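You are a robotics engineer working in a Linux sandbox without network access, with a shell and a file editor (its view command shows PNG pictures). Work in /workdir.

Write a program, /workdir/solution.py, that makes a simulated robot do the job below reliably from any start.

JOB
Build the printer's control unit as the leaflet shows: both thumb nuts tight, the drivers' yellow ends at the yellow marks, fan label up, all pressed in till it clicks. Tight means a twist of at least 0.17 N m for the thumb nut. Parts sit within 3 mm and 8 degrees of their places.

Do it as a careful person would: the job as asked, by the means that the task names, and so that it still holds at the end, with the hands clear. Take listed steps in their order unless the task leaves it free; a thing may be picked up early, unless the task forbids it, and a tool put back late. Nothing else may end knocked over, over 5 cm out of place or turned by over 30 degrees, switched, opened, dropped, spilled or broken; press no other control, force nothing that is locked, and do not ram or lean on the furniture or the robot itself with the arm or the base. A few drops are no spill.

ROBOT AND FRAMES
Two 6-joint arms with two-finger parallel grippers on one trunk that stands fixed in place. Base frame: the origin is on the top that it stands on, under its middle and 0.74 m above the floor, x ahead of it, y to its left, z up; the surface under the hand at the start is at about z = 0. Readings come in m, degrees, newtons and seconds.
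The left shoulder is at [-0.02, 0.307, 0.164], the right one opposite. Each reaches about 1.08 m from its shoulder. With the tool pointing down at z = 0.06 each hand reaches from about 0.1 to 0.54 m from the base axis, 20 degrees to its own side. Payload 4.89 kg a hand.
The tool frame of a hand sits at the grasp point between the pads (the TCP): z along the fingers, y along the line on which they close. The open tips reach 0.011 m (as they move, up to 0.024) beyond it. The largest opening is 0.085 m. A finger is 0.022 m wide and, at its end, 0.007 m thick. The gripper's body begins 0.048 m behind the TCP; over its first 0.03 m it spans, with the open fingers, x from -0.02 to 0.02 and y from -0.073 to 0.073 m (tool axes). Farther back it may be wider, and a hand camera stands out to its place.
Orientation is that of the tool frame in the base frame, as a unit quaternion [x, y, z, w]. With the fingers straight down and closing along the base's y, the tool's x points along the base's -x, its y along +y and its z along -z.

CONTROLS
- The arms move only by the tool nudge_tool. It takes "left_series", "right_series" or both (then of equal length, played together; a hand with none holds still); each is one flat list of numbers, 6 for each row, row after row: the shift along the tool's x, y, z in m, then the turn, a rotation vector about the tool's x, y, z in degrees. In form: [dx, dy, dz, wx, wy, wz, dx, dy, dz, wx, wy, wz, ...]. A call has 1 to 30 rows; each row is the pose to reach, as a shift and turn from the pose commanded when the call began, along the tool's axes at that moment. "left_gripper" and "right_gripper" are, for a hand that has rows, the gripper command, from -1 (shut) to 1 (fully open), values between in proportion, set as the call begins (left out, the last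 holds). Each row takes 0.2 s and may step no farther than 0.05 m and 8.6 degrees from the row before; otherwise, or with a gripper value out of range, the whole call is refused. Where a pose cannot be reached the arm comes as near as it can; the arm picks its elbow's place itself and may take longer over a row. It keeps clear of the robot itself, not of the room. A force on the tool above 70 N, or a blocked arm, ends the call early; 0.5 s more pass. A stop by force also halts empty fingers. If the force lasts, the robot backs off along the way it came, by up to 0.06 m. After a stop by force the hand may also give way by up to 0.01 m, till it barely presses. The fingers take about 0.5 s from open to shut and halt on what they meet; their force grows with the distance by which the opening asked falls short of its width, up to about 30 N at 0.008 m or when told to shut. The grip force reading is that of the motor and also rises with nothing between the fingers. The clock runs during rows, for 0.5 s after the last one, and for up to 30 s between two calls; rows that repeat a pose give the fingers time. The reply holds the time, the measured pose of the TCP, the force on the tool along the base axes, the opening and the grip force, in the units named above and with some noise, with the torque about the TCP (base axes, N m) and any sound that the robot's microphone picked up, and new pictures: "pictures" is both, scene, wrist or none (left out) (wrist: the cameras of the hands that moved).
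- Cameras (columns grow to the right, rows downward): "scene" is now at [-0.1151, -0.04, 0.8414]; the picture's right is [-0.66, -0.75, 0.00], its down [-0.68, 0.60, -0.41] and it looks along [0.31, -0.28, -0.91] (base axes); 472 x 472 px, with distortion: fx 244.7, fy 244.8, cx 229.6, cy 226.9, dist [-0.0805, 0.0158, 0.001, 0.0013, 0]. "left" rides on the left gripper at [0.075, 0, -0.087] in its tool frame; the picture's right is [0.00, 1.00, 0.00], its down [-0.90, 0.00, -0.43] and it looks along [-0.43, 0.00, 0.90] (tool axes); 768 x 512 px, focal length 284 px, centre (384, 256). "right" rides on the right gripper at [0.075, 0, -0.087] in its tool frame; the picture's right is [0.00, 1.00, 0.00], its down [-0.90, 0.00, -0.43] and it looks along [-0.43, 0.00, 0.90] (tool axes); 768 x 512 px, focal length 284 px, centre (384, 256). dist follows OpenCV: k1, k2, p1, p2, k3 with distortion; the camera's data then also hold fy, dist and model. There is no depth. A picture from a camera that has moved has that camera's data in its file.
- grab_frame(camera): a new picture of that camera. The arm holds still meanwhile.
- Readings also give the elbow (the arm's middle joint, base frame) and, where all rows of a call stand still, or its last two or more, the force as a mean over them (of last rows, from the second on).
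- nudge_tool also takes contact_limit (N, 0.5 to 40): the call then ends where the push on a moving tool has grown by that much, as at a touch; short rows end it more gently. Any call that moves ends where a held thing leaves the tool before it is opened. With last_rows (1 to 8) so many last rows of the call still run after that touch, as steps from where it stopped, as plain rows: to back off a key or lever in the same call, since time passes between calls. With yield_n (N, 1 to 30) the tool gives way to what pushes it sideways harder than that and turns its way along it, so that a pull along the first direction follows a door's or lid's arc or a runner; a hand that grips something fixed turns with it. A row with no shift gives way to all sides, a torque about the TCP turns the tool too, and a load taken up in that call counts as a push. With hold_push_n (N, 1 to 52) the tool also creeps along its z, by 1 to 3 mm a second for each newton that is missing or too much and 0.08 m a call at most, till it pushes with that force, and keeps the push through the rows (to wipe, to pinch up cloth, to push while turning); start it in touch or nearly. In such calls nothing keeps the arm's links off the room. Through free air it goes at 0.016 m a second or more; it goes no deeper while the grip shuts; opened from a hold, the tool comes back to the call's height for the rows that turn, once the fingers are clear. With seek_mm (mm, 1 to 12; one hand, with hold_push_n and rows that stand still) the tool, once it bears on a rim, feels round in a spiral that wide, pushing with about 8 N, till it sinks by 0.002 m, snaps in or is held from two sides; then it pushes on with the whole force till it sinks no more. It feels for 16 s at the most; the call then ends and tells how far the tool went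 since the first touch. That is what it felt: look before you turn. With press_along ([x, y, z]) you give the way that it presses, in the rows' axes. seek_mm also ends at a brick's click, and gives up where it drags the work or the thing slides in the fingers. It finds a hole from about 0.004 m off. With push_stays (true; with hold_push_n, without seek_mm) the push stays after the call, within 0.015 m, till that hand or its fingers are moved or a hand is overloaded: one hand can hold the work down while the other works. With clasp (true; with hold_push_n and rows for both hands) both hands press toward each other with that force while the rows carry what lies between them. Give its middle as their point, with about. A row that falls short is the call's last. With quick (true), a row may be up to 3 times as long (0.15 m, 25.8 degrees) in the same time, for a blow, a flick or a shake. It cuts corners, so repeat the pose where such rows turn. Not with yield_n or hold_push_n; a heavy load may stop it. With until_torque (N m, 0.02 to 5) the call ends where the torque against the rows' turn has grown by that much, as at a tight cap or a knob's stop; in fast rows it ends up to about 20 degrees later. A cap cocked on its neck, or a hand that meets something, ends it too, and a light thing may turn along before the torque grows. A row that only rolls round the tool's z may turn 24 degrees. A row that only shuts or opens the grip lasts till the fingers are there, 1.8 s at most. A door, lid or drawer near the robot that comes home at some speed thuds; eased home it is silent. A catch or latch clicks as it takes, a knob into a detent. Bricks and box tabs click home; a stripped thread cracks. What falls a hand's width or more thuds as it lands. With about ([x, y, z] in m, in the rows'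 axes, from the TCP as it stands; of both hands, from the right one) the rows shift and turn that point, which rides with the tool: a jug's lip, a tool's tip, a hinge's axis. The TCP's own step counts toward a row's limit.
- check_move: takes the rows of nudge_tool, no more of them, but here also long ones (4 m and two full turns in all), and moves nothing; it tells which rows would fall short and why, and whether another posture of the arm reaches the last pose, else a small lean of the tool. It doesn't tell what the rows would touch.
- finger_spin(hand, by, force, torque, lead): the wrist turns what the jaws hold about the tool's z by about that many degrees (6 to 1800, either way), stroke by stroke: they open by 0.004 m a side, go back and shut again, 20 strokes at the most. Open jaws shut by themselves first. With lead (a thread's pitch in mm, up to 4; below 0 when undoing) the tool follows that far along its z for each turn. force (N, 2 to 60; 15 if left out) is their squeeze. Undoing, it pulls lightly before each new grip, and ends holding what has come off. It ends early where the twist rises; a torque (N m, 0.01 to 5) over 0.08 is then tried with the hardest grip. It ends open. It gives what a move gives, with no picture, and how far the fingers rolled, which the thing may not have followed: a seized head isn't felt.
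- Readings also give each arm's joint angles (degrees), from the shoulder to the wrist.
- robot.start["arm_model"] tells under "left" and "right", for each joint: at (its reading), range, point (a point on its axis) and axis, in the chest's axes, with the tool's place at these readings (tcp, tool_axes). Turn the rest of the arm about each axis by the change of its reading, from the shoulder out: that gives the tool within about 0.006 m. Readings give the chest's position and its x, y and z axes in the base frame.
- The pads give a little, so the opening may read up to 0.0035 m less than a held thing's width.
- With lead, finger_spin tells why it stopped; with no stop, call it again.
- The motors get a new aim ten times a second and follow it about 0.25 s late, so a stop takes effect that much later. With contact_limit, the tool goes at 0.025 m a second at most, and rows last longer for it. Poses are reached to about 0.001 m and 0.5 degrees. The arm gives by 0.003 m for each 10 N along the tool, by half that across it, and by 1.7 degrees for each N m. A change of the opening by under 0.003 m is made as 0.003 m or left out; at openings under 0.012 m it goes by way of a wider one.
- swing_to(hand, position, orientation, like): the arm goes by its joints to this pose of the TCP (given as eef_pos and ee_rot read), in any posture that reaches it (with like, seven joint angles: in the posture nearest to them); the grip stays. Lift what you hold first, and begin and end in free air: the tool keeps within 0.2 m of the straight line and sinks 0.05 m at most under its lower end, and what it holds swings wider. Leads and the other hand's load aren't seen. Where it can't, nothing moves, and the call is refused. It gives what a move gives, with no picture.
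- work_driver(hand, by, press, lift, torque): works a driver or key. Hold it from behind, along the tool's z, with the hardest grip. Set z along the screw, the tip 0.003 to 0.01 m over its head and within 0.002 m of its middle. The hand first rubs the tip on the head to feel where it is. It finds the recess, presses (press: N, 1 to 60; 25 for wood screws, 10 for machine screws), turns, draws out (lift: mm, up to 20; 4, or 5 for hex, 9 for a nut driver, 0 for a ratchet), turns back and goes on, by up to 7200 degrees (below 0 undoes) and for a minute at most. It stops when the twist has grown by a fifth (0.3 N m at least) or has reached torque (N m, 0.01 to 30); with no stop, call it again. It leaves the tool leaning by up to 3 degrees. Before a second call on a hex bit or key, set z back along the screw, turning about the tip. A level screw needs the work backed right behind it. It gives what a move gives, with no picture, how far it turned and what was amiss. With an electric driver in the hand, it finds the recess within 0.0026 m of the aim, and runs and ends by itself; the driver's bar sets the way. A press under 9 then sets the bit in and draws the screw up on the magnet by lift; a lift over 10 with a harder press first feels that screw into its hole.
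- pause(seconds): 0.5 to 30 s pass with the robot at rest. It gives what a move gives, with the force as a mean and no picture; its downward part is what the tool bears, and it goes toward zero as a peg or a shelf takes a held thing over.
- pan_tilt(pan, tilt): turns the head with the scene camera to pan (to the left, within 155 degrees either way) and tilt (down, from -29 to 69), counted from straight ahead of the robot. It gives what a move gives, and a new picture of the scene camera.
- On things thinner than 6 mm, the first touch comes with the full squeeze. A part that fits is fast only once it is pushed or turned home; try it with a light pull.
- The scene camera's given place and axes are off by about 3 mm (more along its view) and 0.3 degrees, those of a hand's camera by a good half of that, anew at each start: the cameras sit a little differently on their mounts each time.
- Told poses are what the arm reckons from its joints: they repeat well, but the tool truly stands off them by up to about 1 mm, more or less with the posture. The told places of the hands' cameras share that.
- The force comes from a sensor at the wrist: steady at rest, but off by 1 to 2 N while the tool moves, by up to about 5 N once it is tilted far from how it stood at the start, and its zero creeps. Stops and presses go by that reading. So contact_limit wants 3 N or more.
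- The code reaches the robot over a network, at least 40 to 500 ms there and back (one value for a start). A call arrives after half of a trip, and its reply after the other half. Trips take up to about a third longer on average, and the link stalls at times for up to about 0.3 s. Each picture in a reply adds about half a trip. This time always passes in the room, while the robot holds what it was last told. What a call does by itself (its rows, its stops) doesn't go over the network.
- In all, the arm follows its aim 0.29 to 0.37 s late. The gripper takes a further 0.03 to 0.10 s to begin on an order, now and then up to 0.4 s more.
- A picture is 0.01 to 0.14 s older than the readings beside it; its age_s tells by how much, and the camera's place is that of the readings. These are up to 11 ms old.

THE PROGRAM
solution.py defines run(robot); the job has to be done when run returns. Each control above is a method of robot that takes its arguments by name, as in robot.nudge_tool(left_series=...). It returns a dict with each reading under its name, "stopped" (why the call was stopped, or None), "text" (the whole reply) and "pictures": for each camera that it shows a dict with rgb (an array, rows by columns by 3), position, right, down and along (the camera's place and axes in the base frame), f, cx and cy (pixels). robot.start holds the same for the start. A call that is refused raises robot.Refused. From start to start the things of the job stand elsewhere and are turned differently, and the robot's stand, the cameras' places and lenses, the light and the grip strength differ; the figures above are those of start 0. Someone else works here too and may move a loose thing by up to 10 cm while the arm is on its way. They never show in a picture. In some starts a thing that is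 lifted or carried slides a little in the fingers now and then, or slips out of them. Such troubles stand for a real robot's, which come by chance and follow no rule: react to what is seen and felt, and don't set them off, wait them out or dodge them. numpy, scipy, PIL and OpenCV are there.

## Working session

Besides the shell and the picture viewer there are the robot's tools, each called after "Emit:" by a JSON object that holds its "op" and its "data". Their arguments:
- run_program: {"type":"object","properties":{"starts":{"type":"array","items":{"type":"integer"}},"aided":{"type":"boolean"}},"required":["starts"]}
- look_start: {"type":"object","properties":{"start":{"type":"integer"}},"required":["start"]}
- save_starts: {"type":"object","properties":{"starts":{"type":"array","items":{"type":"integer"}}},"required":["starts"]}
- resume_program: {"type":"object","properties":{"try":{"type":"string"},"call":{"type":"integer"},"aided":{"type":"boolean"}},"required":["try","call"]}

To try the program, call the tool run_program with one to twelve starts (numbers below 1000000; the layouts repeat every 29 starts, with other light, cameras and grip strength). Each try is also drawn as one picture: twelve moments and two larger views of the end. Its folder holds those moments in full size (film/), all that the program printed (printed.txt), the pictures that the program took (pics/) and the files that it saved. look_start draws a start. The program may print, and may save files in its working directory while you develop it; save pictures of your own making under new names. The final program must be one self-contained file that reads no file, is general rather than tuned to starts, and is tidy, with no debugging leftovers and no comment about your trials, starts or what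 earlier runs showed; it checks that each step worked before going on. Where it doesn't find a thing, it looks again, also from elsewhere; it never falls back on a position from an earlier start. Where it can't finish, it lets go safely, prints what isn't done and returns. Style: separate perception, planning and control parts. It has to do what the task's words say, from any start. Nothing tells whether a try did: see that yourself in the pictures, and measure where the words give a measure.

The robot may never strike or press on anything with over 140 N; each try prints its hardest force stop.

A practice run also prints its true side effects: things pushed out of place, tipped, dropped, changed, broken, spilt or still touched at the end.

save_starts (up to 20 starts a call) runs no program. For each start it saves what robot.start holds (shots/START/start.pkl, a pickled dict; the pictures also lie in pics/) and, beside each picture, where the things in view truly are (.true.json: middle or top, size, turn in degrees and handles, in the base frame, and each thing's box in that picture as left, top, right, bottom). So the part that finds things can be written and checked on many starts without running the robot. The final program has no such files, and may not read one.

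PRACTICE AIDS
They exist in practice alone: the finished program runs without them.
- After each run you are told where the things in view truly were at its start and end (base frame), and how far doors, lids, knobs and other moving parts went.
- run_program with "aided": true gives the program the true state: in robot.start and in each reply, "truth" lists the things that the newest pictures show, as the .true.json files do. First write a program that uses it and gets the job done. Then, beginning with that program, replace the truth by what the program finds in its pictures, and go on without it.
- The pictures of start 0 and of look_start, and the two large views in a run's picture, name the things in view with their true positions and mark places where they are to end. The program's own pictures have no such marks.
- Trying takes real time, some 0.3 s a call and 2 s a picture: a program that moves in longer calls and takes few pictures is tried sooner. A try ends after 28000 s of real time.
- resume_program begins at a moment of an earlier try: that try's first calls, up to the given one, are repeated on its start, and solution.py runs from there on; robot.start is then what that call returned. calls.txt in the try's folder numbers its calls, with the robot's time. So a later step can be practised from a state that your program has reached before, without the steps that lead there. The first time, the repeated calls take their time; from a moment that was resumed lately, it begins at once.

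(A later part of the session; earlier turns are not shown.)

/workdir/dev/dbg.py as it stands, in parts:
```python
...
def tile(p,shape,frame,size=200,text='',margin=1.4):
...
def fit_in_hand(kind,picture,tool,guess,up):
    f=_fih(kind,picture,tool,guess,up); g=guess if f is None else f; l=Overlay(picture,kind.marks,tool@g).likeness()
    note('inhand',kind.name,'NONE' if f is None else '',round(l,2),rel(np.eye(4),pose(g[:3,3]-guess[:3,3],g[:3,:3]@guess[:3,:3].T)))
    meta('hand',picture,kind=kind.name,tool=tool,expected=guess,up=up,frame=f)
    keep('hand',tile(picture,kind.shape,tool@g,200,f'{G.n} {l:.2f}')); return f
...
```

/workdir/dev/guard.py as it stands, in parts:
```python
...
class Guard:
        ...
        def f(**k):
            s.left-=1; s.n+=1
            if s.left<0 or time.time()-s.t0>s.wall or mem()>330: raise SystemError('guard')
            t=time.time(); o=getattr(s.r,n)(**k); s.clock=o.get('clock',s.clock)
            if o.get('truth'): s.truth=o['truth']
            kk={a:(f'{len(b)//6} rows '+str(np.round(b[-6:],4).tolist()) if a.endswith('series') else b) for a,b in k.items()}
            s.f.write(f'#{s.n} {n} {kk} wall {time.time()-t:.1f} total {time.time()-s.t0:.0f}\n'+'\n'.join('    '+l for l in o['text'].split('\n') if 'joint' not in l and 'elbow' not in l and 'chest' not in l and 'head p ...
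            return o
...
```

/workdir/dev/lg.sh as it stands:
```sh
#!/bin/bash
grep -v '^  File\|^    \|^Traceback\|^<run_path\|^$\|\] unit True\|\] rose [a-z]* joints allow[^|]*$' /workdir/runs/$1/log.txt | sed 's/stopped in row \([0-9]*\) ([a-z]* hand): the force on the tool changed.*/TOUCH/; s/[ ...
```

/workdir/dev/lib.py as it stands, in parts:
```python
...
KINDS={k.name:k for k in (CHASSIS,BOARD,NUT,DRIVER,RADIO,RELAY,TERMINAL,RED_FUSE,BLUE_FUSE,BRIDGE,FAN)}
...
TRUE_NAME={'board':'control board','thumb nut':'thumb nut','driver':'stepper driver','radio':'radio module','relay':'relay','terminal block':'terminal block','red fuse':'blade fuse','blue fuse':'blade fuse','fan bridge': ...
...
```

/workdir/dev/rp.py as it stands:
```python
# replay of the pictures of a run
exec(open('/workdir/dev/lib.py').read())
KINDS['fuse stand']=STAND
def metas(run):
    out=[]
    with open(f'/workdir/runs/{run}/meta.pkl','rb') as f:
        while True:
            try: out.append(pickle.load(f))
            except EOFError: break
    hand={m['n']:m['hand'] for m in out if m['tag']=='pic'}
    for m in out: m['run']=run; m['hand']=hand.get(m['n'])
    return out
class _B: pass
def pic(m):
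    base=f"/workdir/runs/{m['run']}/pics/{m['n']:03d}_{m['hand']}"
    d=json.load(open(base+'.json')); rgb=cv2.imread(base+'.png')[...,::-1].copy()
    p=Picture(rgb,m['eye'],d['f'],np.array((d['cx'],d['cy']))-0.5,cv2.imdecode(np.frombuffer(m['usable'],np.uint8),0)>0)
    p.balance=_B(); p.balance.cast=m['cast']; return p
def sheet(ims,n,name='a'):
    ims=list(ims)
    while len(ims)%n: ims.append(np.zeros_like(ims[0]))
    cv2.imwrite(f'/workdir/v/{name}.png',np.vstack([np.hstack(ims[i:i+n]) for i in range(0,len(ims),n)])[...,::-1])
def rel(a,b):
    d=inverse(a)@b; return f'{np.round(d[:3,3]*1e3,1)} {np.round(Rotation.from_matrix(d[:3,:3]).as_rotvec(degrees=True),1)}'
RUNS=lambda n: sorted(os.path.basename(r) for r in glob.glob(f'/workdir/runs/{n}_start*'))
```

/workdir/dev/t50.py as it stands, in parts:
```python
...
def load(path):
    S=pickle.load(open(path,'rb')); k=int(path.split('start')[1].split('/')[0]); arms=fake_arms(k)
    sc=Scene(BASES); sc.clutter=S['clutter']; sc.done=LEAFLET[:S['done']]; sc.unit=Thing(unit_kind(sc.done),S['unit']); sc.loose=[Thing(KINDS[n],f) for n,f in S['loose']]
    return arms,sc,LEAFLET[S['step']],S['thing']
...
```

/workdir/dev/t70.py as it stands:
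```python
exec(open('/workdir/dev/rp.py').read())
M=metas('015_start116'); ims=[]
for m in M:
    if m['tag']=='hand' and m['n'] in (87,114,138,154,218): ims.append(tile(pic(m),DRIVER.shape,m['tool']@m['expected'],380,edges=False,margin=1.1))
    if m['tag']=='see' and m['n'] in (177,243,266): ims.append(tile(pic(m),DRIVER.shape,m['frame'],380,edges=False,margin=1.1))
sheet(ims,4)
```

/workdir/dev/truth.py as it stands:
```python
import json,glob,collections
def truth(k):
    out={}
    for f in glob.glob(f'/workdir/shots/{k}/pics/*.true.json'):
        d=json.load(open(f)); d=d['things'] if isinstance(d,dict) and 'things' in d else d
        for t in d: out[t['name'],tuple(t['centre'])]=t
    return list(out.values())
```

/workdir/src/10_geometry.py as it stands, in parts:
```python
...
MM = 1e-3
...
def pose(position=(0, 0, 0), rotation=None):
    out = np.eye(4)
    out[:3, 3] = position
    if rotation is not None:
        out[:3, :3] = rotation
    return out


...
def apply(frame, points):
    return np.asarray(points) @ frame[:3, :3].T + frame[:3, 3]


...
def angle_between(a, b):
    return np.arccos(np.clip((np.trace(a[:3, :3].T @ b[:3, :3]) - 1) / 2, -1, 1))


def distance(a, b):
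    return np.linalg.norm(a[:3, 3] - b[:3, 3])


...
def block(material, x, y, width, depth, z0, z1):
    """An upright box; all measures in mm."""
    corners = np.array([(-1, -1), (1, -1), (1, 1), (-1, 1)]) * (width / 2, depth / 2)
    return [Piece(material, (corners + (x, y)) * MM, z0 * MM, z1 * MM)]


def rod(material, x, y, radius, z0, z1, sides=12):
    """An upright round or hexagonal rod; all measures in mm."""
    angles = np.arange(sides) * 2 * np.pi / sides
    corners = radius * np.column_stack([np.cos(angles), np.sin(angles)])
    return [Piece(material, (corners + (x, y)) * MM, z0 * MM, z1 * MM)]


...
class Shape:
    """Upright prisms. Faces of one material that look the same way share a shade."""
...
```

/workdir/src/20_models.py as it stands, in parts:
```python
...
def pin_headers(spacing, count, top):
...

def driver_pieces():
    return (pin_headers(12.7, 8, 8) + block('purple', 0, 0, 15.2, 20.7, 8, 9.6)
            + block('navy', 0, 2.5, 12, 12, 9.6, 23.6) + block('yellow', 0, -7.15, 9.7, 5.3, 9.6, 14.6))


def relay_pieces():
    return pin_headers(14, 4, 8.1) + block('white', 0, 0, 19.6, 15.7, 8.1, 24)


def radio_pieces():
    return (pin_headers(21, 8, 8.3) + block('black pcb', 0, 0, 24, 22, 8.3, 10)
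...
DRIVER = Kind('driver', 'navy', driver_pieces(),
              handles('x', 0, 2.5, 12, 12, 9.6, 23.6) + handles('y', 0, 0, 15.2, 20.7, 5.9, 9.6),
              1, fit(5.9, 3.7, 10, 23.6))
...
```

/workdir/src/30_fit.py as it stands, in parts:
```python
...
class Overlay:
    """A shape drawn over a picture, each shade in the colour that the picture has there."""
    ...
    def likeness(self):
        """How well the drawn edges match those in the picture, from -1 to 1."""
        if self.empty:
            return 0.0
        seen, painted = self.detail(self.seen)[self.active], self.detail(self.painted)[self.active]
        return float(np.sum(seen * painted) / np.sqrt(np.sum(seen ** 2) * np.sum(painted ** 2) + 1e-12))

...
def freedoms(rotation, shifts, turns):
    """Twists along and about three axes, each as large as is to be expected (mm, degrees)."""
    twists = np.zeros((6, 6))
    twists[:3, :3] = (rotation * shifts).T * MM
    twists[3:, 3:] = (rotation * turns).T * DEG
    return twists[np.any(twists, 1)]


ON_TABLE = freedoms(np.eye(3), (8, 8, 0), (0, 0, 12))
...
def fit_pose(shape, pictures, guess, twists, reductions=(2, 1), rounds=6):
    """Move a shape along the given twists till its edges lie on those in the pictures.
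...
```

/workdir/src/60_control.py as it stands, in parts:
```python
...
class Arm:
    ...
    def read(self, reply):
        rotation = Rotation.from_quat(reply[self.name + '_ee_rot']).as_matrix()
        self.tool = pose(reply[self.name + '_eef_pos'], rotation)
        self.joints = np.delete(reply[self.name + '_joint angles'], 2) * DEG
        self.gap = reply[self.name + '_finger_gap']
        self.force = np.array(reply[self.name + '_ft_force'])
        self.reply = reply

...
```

View /workdir/v/a.png

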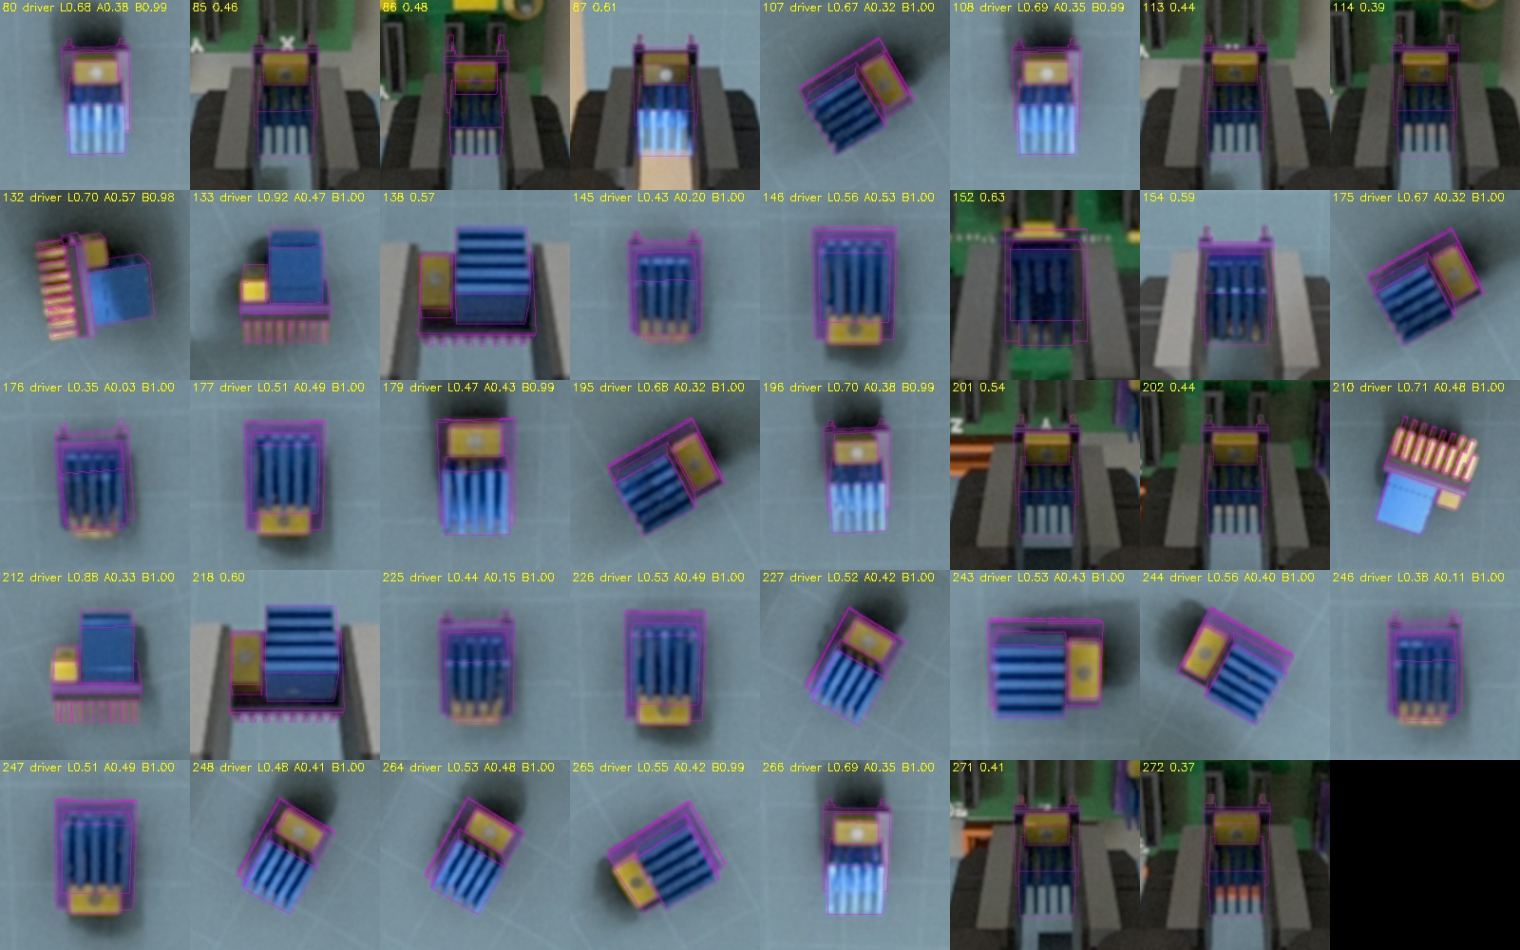

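```bash
cd /workdir; ls runs/015_start116/pics/*.png | wc -l; ls runs/015_start116/pics/*.png | sed 's/.*\///' | tr '\n' ' ' | head -c 1200; echo; python - <<'E'
exec(open('/workdir/dev/rp.py').read())
M=metas('015_start116'); print([m['n'] for m in M if m['tag']=='pic'])
E
head -c 600 runs/015_start116/pics/002_left.json; head -30 runs/015_start116/calls.txt | cut -c1-150
```

```text
173
000_left.png 000_right.png 000_scene.png 002_left.png 004_left.png 005_left.png 007_left.png 010_right.png 012_right.png 013_right.png 014_right.png 016_right.png 017_right.png 021_left.png 028_left.png 029_left.png 039_left.png 042_left.png 048_left.png 050_left.png 069_left.png 072_right.png 077_right.png 078_right.png 093_right.png 094_right.png 100_right.png 106_right.png 111_right.png 112_right.png 114_right.png 123_left.png 124_left.png 125_left.png 126_left.png 129_right.png 130_right.png 131_right.png 132_right.png 133_right.png 134_right.png 135_right.png 136_right.png 142_right.png 143_right.png 162_right.png 163_right.png 168_right.png 176_right.png 177_right.png 183_right.png 185_right.png 196_left.png 197_left.png 198_left.png 199_left.png 201_right.png 202_right.png 203_right.png 204_right.png 206_right.png 207_right.png 208_right.png 209_right.png 210_right.png 212_right.png 217_left.png 218_left.png 220_left.png 221_left.png 223_right.png 224_right.png 225_right.png 226_right.png 227_right.png 228_right.png 229_right.png 230_right.png 236_right.png 237_right.png 245_right.png 247_right.png 254_right.png 261_right.png 262_right.png 263_right.png 268_left.png 269_left
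[2, 3, 4, 5, 7, 8, 9, 10, 11, 12, 14, 19, 20, 27, 29, 34, 35, 49, 51, 56, 57, 68, 69, 74, 80, 85, 86, 87, 96, 97, 98, 99, 101, 102, 103, 104, 105, 106, 107, 108, 113, 114, 132, 133, 138, 145, 146, 152, 154, 164, 165, 166, 167, 169, 170, 171, 172, 173, 174, 175, 176, 177, 179, 184, 185, 186, 187, 189, 190, 191, 192, 193, 194, 195, 196, 201, 202, 210, 212, 218, 225, 226, 227, 232, 233, 234, 235, 237, 238, 239, 240, 241, 242, 243, 244, 246, 247, 248, 253, 254, 255, 256, 258, 259, 260, 261, 262, 263, 264, 265, 266, 271, 272, 280, 281, 286, 293, 298, 304, 309, 310, 336, 337, 338, 339, 341, 342, 343, 344, 345, 346, 347, 348, 353, 359, 364, 370, 375, 377, 386, 387, 388, 389, 391, 392, 393, 394, 395, 396, 397, 398, 403, 405, 414, 415, 416, 417, 419, 420, 421, 422, 423, 424, 425, 426, 431, 433]
{"position": [0.4246, -0.0002, 0.3874], "right": [0.0001, 1.0, 0.0005], "down": [0.9025, -0.0004, 0.4306], "along": [0.4306, 0.0003, -0.9025], "f": 284.2, "cx": 384.0, "cy": 256.0, "age_s": 0.051}1 3.6 s nudge_tool
2 5.4 s nudge_tool
3 7.9 s nudge_tool
4 10.8 s nudge_tool
5 14.5 s nudge_tool
6 16.6 s nudge_tool
7 22.5 s nudge_tool
8 25.4 s nudge_tool
9 27.5 s nudge_tool
10 30.4 s nudge_tool
11 34.1 s nudge_tool
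12 47.3 s nudge_tool
13 57.1 s nudge_tool
14 61.0 s nudge_tool
15 66.9 s nudge_tool
16 71.1 s nudge_tool
17 72.2 s nudge_tool
18 73.6 s nudge_tool
19 76.7 s nudge_tool
20 80.7 s nudge_tool
21 84.3 s nudge_tool
22 88.2 s nudge_tool
23 89.6 s nudge_tool
24 90.6 s nudge_tool
25 91.8 s nudge_tool
26 94.1 s nudge_tool
27 97.2 s nudge_tool
28 102.3 s nudge_tool
29 103.7 s nudge_tool
30 106.0 s nudge_tool
```

```bash
cd /workdir; python - <<'E'
import re
s=open('dev/rp.py').read()
s=s.replace("""    for m in out: m['run']=run; m['hand']=hand.get(m['n'])
""","""    files=sorted((f[:-5] for f in glob.glob(f'/workdir/runs/{run}/pics/*.json') if not f.split('/')[-1].startswith('000')),key=lambda f:int(f.split('/')[-1].split('_')[0])); base={}; i=0
    for m in out:
        if m['tag']=='pic' and m['n'] not in base:
            j=i
            while j<len(files) and np.linalg.norm(np.array(json.load(open(files[j]+'.json'))['position'])-m['eye'][:3,3])>0.005: j+=1
            if j<len(files): base[m['n']]=files[j]; i=j+1
    for m in out: m['run']=run; m['hand']=hand.get(m['n']); m['file']=base.get(m['n'])
    out=[m for m in out if m['file']]
""").replace("""base=f"/workdir/runs/{m['run']}/pics/{m['n']:03d}_{m['hand']}\"""","base=m['file']")
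open('dev/rp.py','w').write(s)
E
python dev/t70.py
```

```text
(no output)
```

View /workdir/v/a.png

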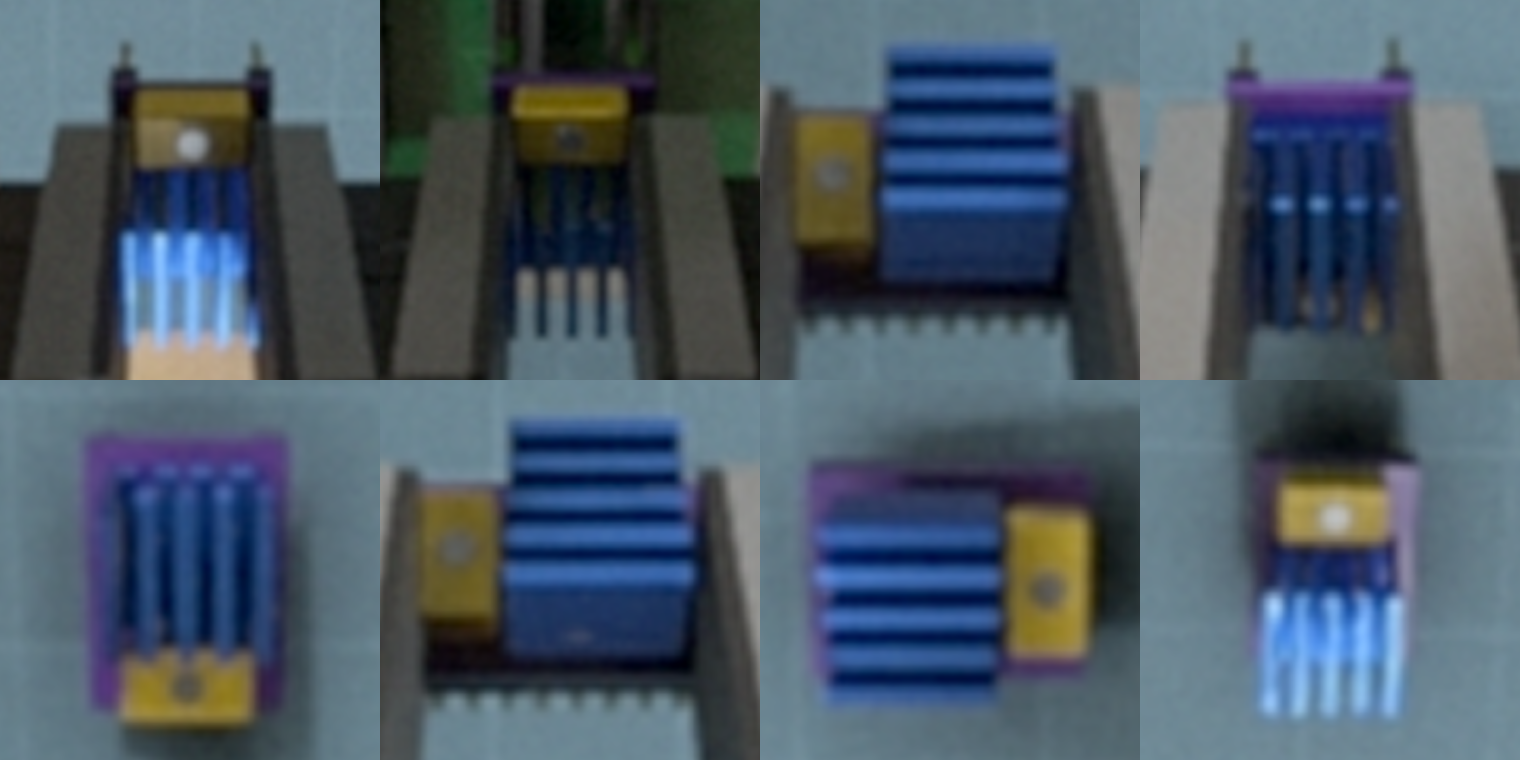

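```bash
cd /workdir; cat > dev/opt.py <<'E'
exec(open('/workdir/dev/rp.py').read())
def optimise(make,P,samples,rounds=2,steps=None):
    """samples: [picture, frame, twists]"""
    P=dict(P)
    def refit():
        sh=Shape(make(**P))
        for s in samples: s[1],_=fit_pose(sh,[s[0]],s[1],s[2],(1,),4)
    def score(Q):
        sh=Shape(make(**Q)); return np.mean([Overlay(p,sh,f).likeness() for p,f,_ in samples])
    for r in range(rounds):
        refit(); best=score(P)
        for k in (steps or P):
            d=(steps or {}).get(k,0.3)/(1+r)
            for sg in (1,-1):
                moved=False
                for _ in range(6):
                    Q=dict(P); Q[k]=P[k]+sg*d; s=score(Q)
                    if s>best+1e-4: best,P,moved=s,Q,True
                    else: break
                if moved: break
        print(round(best,4),{k:round(v,2) for k,v in P.items()},flush=True)
    return P
def samples_of(kind,runs,tags=('see','hand'),test=lambda m:True,limit=40):
    out=[]
    for r in runs:
        for m in metas(r):
            if m['tag'] in tags and m['kind']==kind and test(m): out.append(m)
    out=[out[i] for i in np.unique(np.linspace(0,len(out)-1,limit).astype(int))]
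    return [[pic(m),m['frame'],ON_TABLE] if m['tag']=='see' else [pic(m),m['tool']@m['expected'],freedoms(m['tool'][:3,:3],(1.5,.5,1.5),(0,0,0))] for m in out]
E
cat > dev/t71.py <<'E'
exec(open('/workdir/dev/opt.py').read())
def make(fin,base,hy,hl,top,yy,yw,yl,yt,sr,pl,pw,hw):
    pieces = pin_headers(12.7, 8, 8) + block('purple', 0, 0, pw, pl, 8, 9.6) + block('navy base',0,hy,hw,hl,9.6,base)
    for x in np.linspace(-1,1,5)*(hw-fin)/2: pieces+=block('navy',x,hy,fin,hl,base,top)
    return pieces+block('yellow', 0, yy, yw, yl, 9.6, yt)+rod('steel',0,yy,sr,yt,yt+0.3,8)
S=samples_of('driver',RUNS('015'),limit=60)
print(len(S),np.mean([Overlay(p,DRIVER.shape,f).likeness() for p,f,_ in S]))
P=optimise(make,dict(fin=1.2,base=12,hy=2.5,hl=12,top=23.6,yy=-7.15,yw=9.7,yl=5.3,yt=14.6,sr=1.3,pl=20.7,pw=15.2,hw=12),S,3)
sh=Shape(make(**P)); print(np.sort([round(Overlay(p,sh,f).likeness(),2) for p,f,_ in S]))
sheet([tile(p,sh,f,190,f'{Overlay(p,sh,f).likeness():.2f}') for p,f,_ in sorted(S,key=lambda s:Overlay(s[0],sh,s[1]).likeness())[:16]],8)
E
time python dev/t71.py
```

```text
60 0.5493247981493672
0.8235 {'fin': 0.9, 'base': 12, 'hy': 2.5, 'hl': 11.7, 'top': 23.3, 'yy': -7.15, 'yw': 9.7, 'yl': 5.3, 'yt': 14.6, 'sr': 1.3, 'pl': 20.1, 'pw': 14.9, 'hw': 11.7}
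0.832 {'fin': 0.9, 'base': 12.15, 'hy': 2.5, 'hl': 11.7, 'top': 23.3, 'yy': -7.15, 'yw': 9.7, 'yl': 5.3, 'yt': 14.6, 'sr': 1.3, 'pl': 19.95, 'pw': 14.9, 'hw': 11.85}
0.834 {'fin': 0.9, 'base': 11.95, 'hy': 2.5, 'hl': 11.7, 'top': 23.3, 'yy': -7.25, 'yw': 9.7, 'yl': 5.3, 'yt': 14.6, 'sr': 1.3, 'pl': 19.85, 'pw': 15.0, 'hw': 11.75}
[0.62 0.62 0.7  0.7  0.72 0.72 0.73 0.73 0.75 0.76 0.78 0.79 0.79 0.8  0.8  0.8  0.8  0.81 0.81 0.83 0.83 0.83 0.83 0.84 0.84 0.85 0.85 0.85 0.85 0.85 0.85 0.85 0.85
 0.86 0.86 0.86 0.86 0.86 0.86 0.87 0.87 0.87 0.87 0.88 0.88 0.88 0.88 0.89 0.89 0.9  0.9  0.9  0.91 0.91 0.92 0.92 0.92 0.92 0.94 0.94]
real	0m28.453s
user	0m28.305s
sys	0m0.240s
```

View /workdir/v/a.png

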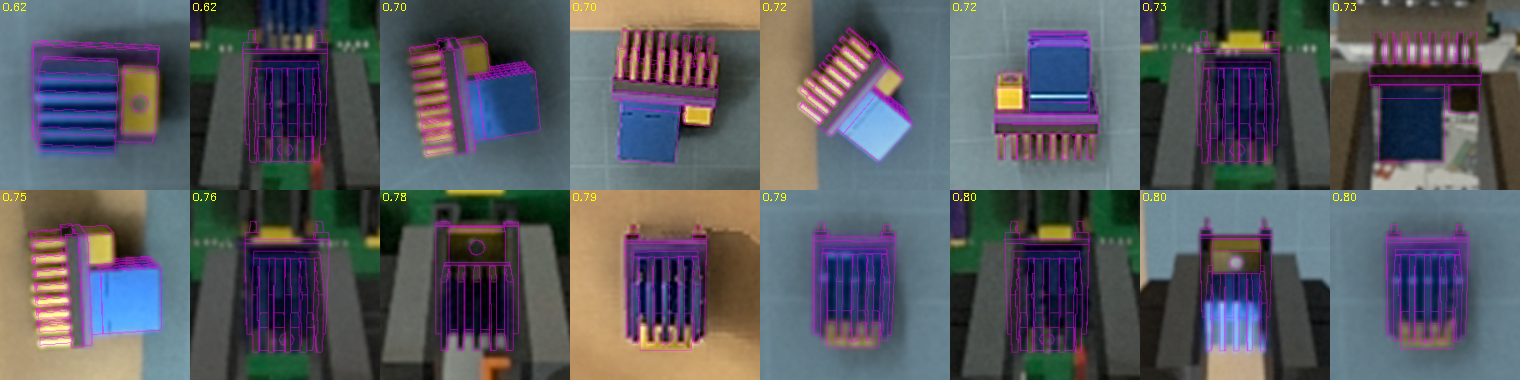

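```bash
cd /workdir; python - <<'E'
s=open('src/20_models.py').read()
old=s[s.index('def driver_pieces'):s.index('def relay_pieces')]
new='''def driver_pieces():
    pieces = (pin_headers(12.7, 8, 8) + block('purple', 0, 0, 15.2, 20.3, 8, 9.6)
              + block('yellow', 0, -7.2, 9.7, 5.3, 9.6, 14.6) + rod('steel', 0, -7.2, 1.3, 14.6, 14.9, 8)
              + block('navy base', 0, 2.5, 12, 12, 9.6, 12))
    for fin in range(5):
        pieces += block('navy', (fin - 2) * 2.72, 2.5, 1, 12, 12, 23.5)
    return pieces


'''
exec(open('dev/lib.py').read())
print([np.round(r[2,:3],2) for r in DRIVER.rests],[np.round(r[2,:3],2) for r in DRIVER.firm_rests],DRIVER.shape.mass_centre)
open('src/20_models.py','w').write(s.replace(old,new))
exec(open('dev/lib.py').read())
print([np.round(r[2,:3],2) for r in DRIVER.rests],[np.round(r[2,:3],2) for r in DRIVER.firm_rests],DRIVER.shape.mass_centre)
E
dev/lg.sh 015_start116 170 | tail -n +151 | grep -v 'refit chassis True\|\] survey\|=====\|result' | head -60
```

```text
[array([0., 0., 1.]), array([ 0.  , -0.99, -0.13]), array([ 0.,  0., -1.]), array([ 0.  ,  0.82, -0.57]), array([-0.99,  0.  , -0.11]), array([ 0.99,  0.  , -0.11])] [array([0., 0., 1.]), array([ 0.  , -0.99, -0.13]), array([ 0.,  0., -1.]), array([ 0.  ,  0.82, -0.57]), array([-0.99,  0.  , -0.11]), array([ 0.99,  0.  , -0.11])] [0.    0.001 0.014]
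[array([0., 0., 1.]), array([ 0.  , -0.99, -0.12]), array([ 0.,  0., -1.]), array([ 0.  ,  0.81, -0.58]), array([-0.99,  0.  , -0.12]), array([ 0.99,  0.  , -0.12])] [array([0., 0., 1.]), array([ 0.  , -0.99, -0.12]), array([ 0.,  0., -1.]), array([ 0.  ,  0.81, -0.58]), array([-0.99,  0.  , -0.12]), array([ 0.99,  0.  , -0.12])] [0.    0.    0.012]
[280 1118s] examine driver L0.78 A0.43 B0.98 OK [0.1639 -0.5989 0.0073] [0.99 0. -0.11] [-0. -0.1 -0.2] [0.6 -0. -0.1] [('stepper driver', [0.1, -1.1, -0.3], 97)]
[280 1118s] plan driver right table lean 20 20 w 20.7 area 51 [0.1602 -0.689] 0.5s
[281 1123s] see driver L0.83 A0.12 B1.00 OK [0.1645 -0.5986 0.0073] [0.99 0. -0.11] [0.1 0.2 0.6] [-0.7 0. 0.1] [('stepper driver', [-0.5, -1.4, -0.3], 97)]
[285 1131s] picked 0.0204
[286 1133s] inhand driver 0.84 [0.3 0.3 0.] [0. 0. 0.]
[288 1138s] let_go driver foot z -0.2 F [-0.2 0.6 0.4]
[290 1141s] plan driver right table lean 41 56 w 20.7 area 26 [0.1531 -0.5815] 0.2s
[293 1148s] see driver L0.85 A0.29 B1.00 OK [0.1716 -0.6881 0.0073] [0.99 0. -0.11] [-0. -0.8 -0.3] [0.1 0. -0.] [('stepper driver', [-0.6, -0.9, -0.3], 97)]
[297 1157s] picked 0.0204
[298 1161s] inhand driver 0.72 [-0. -0.4 0.3] [0. 0. 0.]
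[300 1166s] let_go driver foot z 1.1 F [-0.8 2.1 0.1]
[302 1168s] plan driver right final lean 20 20 w 12.0 area 138 [0.3409 -0.4616] 0.1s
[304 1173s] see driver L0.72 A0.34 B1.00 OK [0.153 -0.5814 0.0118] [0. 0. 1.] [0. -0.1 0.] [0. 0. 0.6] [('stepper driver', [0.0, -0.6, 0.2], 0)]
[308 1181s] picked 0.012
[309 1184s] inhand driver 0.52 [-4.6 -0. 7.8] [-0. -5.2 0.]
[310 1187s] inhand driver 0.76 [6.3 0.3 4.3] [-0. 16.8 -0.]
[314 1195s] walled True 2.5
[314 1195s] feed driver True short 0.0 calls 3 [-0.2 -0.4 2.8] [-0.2 -0.1 -0.1] tool [0.5 0.2 -0.]
[319 1202s] press [14, 24, 34, 44] calls 4 click False moved [-1.1 -0.1 -2.6] gap 0.012
[321 1204s] walled True 0.2
[321 1204s] let_go driver foot z 17.7 F [0.8 -0.1 0.1]
[326 1214s] bear driver right 5.1 gap 0.0
[330 1220s] press [24, 36, 48] calls 3 click False moved [1. 0. 0.2] gap 0.0
[331 1221s] TROUBLE the driver does not go home ['carry_out', 'secure']
[347 1273s] examine driver L0.86 A0.53 B0.99 OK [0.0892 -0.649 0.0073] [0.99 0. -0.11] [0.1 -0.1 0.8] [0.6 0. -0.1] [('stepper driver', [0.8, 0.0, -0.3], 97)]
[347 1273s] plan driver right table lean 35 35 w 20.7 area 52 [0.1758 -0.675] 0.3s
[348 1276s] see driver L0.77 A0.53 B1.00 OK [0.0898 -0.6488 0.0073] [0.99 0. -0.11] [-0.1 0.3 -0.5] [0.4 0. -0.] [('stepper driver', [0.2, -0.2, -0.3], 97)]
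[352 1284s] picked 0.0204
[353 1286s] inhand driver 0.77 [0.3 0.4 0.3] [0. 0. 0.]
[355 1291s] let_go driver foot z -0.1 F [0.4 0.3 0.4]
[357 1294s] plan driver right table lean 41 56 w 20.7 area 26 [0.153 -0.602] 0.1s
[359 1298s] see driver L0.89 A0.28 B1.00 OK [0.1641 -0.6756 0.0073] [0.99 0. -0.11] [-0. -0.9 -0.] [-1.4 0. 0.2] [('stepper driver', [-0.1, -0.4, -0.3], 97)]
[363 1306s] picked 0.0204
[364 1310s] inhand driver 0.48 [0.4 0. 0.2] [0. 0. 0.]
[366 1316s] let_go driver foot z 0.5 F [0. 1.6 1.2]
[368 1319s] plan driver right final lean 20 20 w 12.0 area 138 [0.3406 -0.4614] 0.1s
[370 1324s] see driver L0.77 A0.27 B0.98 OK [0.1531 -0.6023 0.0118] [0. 0. 1.] [0.3 0.2 0.] [0. 0. 0.8] [('stepper driver', [-0.1, -0.7, 0.2], 0)]
[374 1331s] picked 0.012
[375 1334s] inhand driver 0.41 [-1.7 -0. -0.6] [0. -13.6 -0.]
[376 1338s] TROUBLE the right hand met something ['carry_out', 'move_on', 'seat_part', 'insert', 'reach', 'creep']
[377 1340s] inhand driver 0.55 [-5.1 -0. -2.7] [0. -21.7 0.]
[379 1347s] let_go driver foot z 2.0 F [2.5 -0.2 0.4]
[397 1401s] examine driver L0.57 A0.09 B0.97 OK [0.1445 -0.602 0.0118] [0. 0. 1.] [-0.1 -1.1 0.] [0. 0. 1.6] [('stepper driver', [0.5, -1.0, 0.2], 0)]
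[397 1401s] plan driver right final lean 35 35 w 12.0 area 128 [0.3405 -0.4614] 0.1s
[398 1404s] see driver L0.73 A0.41 B0.97 OK [0.1457 -0.6021 0.0118] [0. 0. 1.] [0.1 1.2 0.] [0. 0. -0.7] [('stepper driver', [-0.7, -0.9, 0.2], 0)]
[402 1412s] picked 0.012
[403 1414s] inhand driver 0.88 [0.6 0.1 0.4] [0. 0. 0.]
[404 1417s] TROUBLE the right hand met something ['carry_out', 'move_on', 'seat_part', 'insert', 'reach', 'creep']
[405 1419s] inhand driver 0.79 [0.4 -0. 0.5] [0. 0. 0.]
[407 1425s] let_go driver foot z -0.1 F [1.6 0.4 0.6]
[425 1478s] examine driver L0.56 A0.11 B0.97 OK [0.1444 -0.6016 0.0118] [0. 0. 1.] [0.1 -1.4 0.] [0. 0. -0.5] [('stepper driver', [0.6, -0.4, 0.2], 0)]
[425 1478s] plan driver right final lean 35 35 w 12.0 area 128 [0.3407 -0.4614] 0.1s
[426 1481s] see driver L0.72 A0.41 B0.98 OK [0.1452 -0.6018 0.0118] [0. 0. 1.] [0.2 0.7 0.] [0. 0. 0.] [('stepper driver', [-0.2, -0.2, 0.2], 0)]
[430 1488s] picked 0.012
[431 1491s] inhand driver 0.78 [0.2 0.2 0.2] [0. 0. 0.]
[432 1493s] TROUBLE the right hand met something ['carry_out', 'move_on', 'seat_part', 'insert', 'reach', 'creep']
[433 1496s] inhand driver 0.73 [0.1 0.3 0.2] [0. 0. 0.]
[435 1501s] let_go driver foot z 2.7 F [0.7 -0.1 0.3]
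```

```bash
cd /workdir; cat > dev/t72.py <<'E'
exec(open('/workdir/dev/rp.py').read())
ims=[]
for r in RUNS(sys.argv[1]):
    for m in metas(r):
        if m['tag']=='hand' and (len(sys.argv)<3 or m['kind'] in sys.argv[2].split(',')):
            k=KINDS[m['kind']]; p=pic(m); e=m['expected']; f=fit_in_hand(k,p,m['tool'],e,m['up']); g=e if f is None else f
            l=Overlay(p,k.marks,m['tool']@g).likeness()
            if f is None or distance(f,e)>1.3*MM or angle_between(f,e)>0.002 or l<0.62:
                print(r[-3:],m['n'],m['kind'],'NONE' if f is None else '',round(l,2),rel(np.eye(4),pose(g[:3,3]-e[:3,3],g[:3,:3]@e[:3,:3].T)))
                ims.append(tile(p,k.shape,m['tool']@g,190,f"{r[-3:]} {m['n']} {l:.2f}"))
sheet(ims[:40],8)
E
python dev/t72.py 015; grep -A8 "grab_frame" runs/015_start118/calls.log | head -30; tail -12 runs/015_start118/log.txt
```

```text
116 152 driver  0.72 [4.  0.4 0. ] [ 0.  15.5  0. ]
116 154 driver  0.59 [-0.3  0.1 -0. ] [0. 0. 0.]
116 201 driver  0.78 [-1.3  0.4 -0.2] [0. 0. 0.]
116 310 driver  0.68 [4.  0.2 8. ] [ 0.  15.2  0. ]
118 19 board  0.65 [-4.6 -0.3  6.3] [ 0.  -6.6 -0. ]
118 20 board  0.62 [-4.5 -0.1  6.7] [-0.  -6.7  0. ]
118 69 thumb nut  0.61 [ 0.4 -0.6  0.1] [0. 0. 0.]
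118 86 driver  0.74 [ 1.1 -0.2  0.9] [0. 0. 0.]
118 97 driver  0.83 [-1.4  0.2 -0.6] [0. 0. 0.]
118 98 driver  0.89 [-1.2 -0.1 -0.4] [0. 0. 0.]
119 73 driver  0.57 [0.2 0.1 0.3] [0. 0. 0.]
121 19 board  0.59 [-0.1 -1.  -0.1] [0. 0. 0.]
121 20 board  0.56 [-0.  -1.2 -0. ] [0. 0. 0.]
122 81 driver  0.87 [-0.5  1.3 -0. ] [0. 0. 0.]
122 113 driver  0.88 [-0.8  1.5  0.2] [0. 0. 0.]
122 124 driver  0.67 [1.7 0.1 0.3] [0. 0. 0.]
122 125 driver  0.66 [3.5 0.2 0.1] [-0.  17.4  0. ]
122 183 driver  0.79 [ 1.4 -0.   0.3] [0. 0. 0.]
122 184 driver  0.73 [1.5 1.  0.3] [0. 0. 0.]
122 269 driver  0.64 [ 4.2  0.3 -0.2] [-0.  15.7 -0. ]
125 36 thumb nut  0.64 [0.9 1.5 0.3] [0. 0. 0.]
125 37 thumb nut  0.69 [1.  1.4 0.3] [0. 0. 0.]
125 66 thumb nut  0.65 [0.3 1.7 0.2] [0. 0. 0.]
#132 grab_frame {'camera': 'right'} wall 1.1 total 930
    taken
    p=old(self); meta('pic',p,hand=self.name,tool=self.tool,gap=self.gap); return p
  File "solution.py", line 1724, in picture
    self.call('grab_frame', camera=self.name)
    ~~~~~~~~~^^^^^^^^^^^^^^^^^^^^^^^^^^^^^^^^
  File "solution.py", line 1710, in call
    self.read(getattr(self.robot, control)(**arguments))
    ~~~~~~~~~^^^^^^^^^^^^^^^^^^^^^^^^^^^^^^^^^^^^^^^^^^^
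  File "solution.py", line 1701, in read
    rotation = Rotation.from_quat(reply[self.name + '_ee_rot']).as_matrix()
                                  ~~~~~^^^^^^^^^^^^^^^^^^^^^^^
KeyError: 'right_ee_rot'
```

View /workdir/v/a.png

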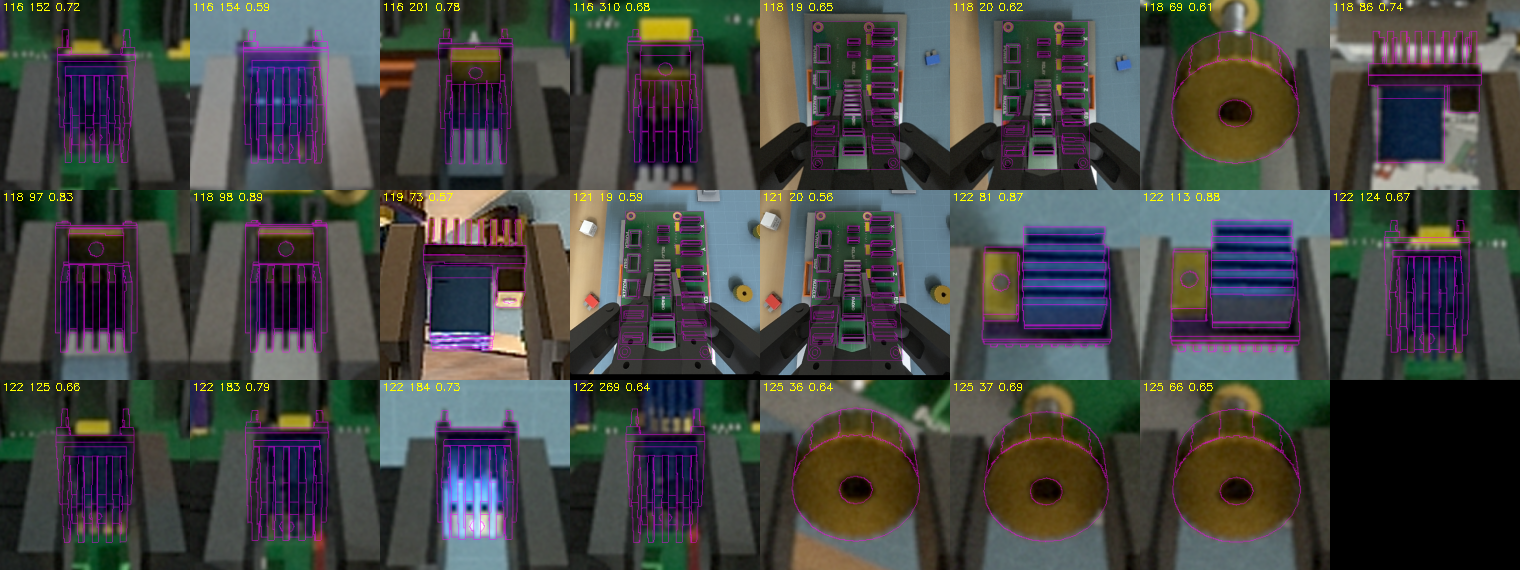

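```bash
cd /workdir; cat > dev/t73.py <<'E'
exec(open('/workdir/dev/rp.py').read())
for r in RUNS(sys.argv[1]):
    out=[]
    for m in metas(r):
        if m['tag']=='hand':
            k=KINDS[m['kind']]; F=m['tool']@m['expected']; V=apply(F,k.shape.vertices); c=apply(F,k.shape.centre)
            T=[t for t in m['truth'] if t['name']==TRUE_NAME[k.name] and np.linalg.norm(t['centre']-c)<0.03]
            if not T: out.append(f"{m['n']} {k.name[:3]} -"); continue
            t=T[0]; d=m['tool'][:3,:3].T@(t['centre']-c)*1e3; tilt=np.degrees(np.arccos(np.clip(F[2,2],-1,1)))
            out.append(f"{m['n']} {k.name[:3]} {np.round(d).astype(int).tolist()} t{t.get('tilt',0)-tilt:.0f}".replace(', ',','))
    print(r,' | '.join(out))
print(t)
E
python dev/t73.py 015
```

```text
015_start116 19 boa [0,0,-1] t-0 | 20 boa [0,0,0] t-0 | 34 thu [0,0,0] t1 | 35 thu [0,0,0] t1 | 56 thu [-1,0,0] t1 | 57 thu [0,1,0] t-0 | 74 dri [-1,0,0] t1 | 85 dri [-1,0,0] t1 | 86 dri [0,0,0] t-0 | 87 dri [-1,0,0] t1 | 113 dri [0,1,2] t-0 | 114 dri [-1,0,2] t-0 | 138 dri [-1,0,0] t1 | 152 dri [0,0,0] t-0 | 154 dri [1,0,0] t-0 | 201 dri [-1,1,0] t-0 | 202 dri [-1,0,-1] t-0 | 218 dri [0,1,-1] t1 | 271 dri [0,0,0] t-0 | 272 dri [0,0,0] t-0 | 286 dri [1,0,0] t0 | 298 dri [-1,0,0] t-0 | 309 dri [0,0,2] t-0 | 310 dri [0,0,1] t-0 | 353 dri [1,0,0] t0 | 364 dri [-1,0,0] t1 | 375 dri [-1,0,0] t-0 | 377 dri [0,0,0] t-0 | 403 dri [1,0,1] t-0 | 405 dri [1,0,1] t-0 | 431 dri [1,0,0] t1 | 433 dri [-1,0,2] t1
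015_start117 42 boa [0,0,-1] t-0 | 43 boa [0,0,-2] t-0 | 56 thu [0,1,0] t-0 | 57 thu [1,1,0] t-0 | 78 thu [2,1,0] t1 | 79 thu [2,0,0] t1 | 106 thu [1,0,0] t-0 | 107 thu [2,0,0] t-0 | 132 thu [0,1,0] t-0 | 133 thu [0,0,0] t-0 | 160 thu [0,0,0] t1 | 161 thu [0,0,0] t-0
015_start118 19 boa [-4,0,6] t7 | 20 boa [-4,0,6] t-7 | 35 thu [0,0,-1] t1 | 46 thu [1,0,0] t1 | 47 thu [1,0,0] t1 | 68 thu [0,0,0] t-0 | 69 thu [0,0,0] t-0 | 86 dri [1,-1,0] t1 | 97 dri [-1,1,-1] t1 | 98 dri [-1,0,-1] t0
015_start119 21 boa [-1,1,0] t-0 | 22 boa [0,0,-1] t-0 | 35 thu [0,0,-1] t1 | 36 thu [0,1,0] t1 | 53 thu [0,1,-1] t-0 | 54 thu [0,1,0] t-0 | 73 dri [0,0,0] t1 | 106 dri [-1,0,1] t2 | 142 dri [0,-1,-1] t1
015_start121 19 boa [1,-1,-1] t-0 | 20 boa [1,0,-1] t-0 | 58 thu [1,0,0] t1 | 59 thu [1,0,0] t1 | 61 thu [1,0,0] t1
015_start122 19 boa [1,0,-1] t-0 | 20 boa [1,-1,0] t1 | 33 thu [-1,0,0] t0 | 34 thu [-1,0,0] t-0 | 52 thu [0,0,0] t1 | 53 thu [0,1,0] t1 | 70 dri [1,0,0] t0 | 81 dri [0,0,-1] t-0 | 92 dri [1,0,0] t-0 | 93 dri [1,0,0] t1 | 113 dri [-1,0,0] t1 | 124 dri [-1,0,0] t-0 | 125 dri [0,0,0] t-1 | 144 dri [0,-1,0] t1 | 155 dri [1,0,0] t1 | 156 dri [1,0,0] t-0 | 170 dri [-2,0,0] t1 | 183 dri [1,0,0] t-0 | 184 dri [1,0,2] t-0 | 212 dri [1,0,0] t1 | 223 dri [0,0,0] t1 | 224 dri [1,0,0] t1 | 269 dri [0,0,0] t-0 | 271 dri [1,0,0] t-0 | 297 dri [-1,0,0] t-0 | 299 dri [-1,0,2] t1
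015_start123 
015_start125 19 boa [-1,0,-1] t-0 | 20 boa [-1,0,-1] t-0 | 36 thu [1,1,0] t1 | 37 thu [1,0,0] t-0 | 39 thu [0,0,0] t-0 | 65 thu [1,0,0] t1 | 66 thu [1,0,0] t1
{'name': 'thumb nut', 'centre': [0.289, -0.303, 0.041], 'size': [0.024, 0.024, 0.018], 'yaw': 52.0, 'tilt': 1, 'foot_top_z': [0.032, 0.05]}
```

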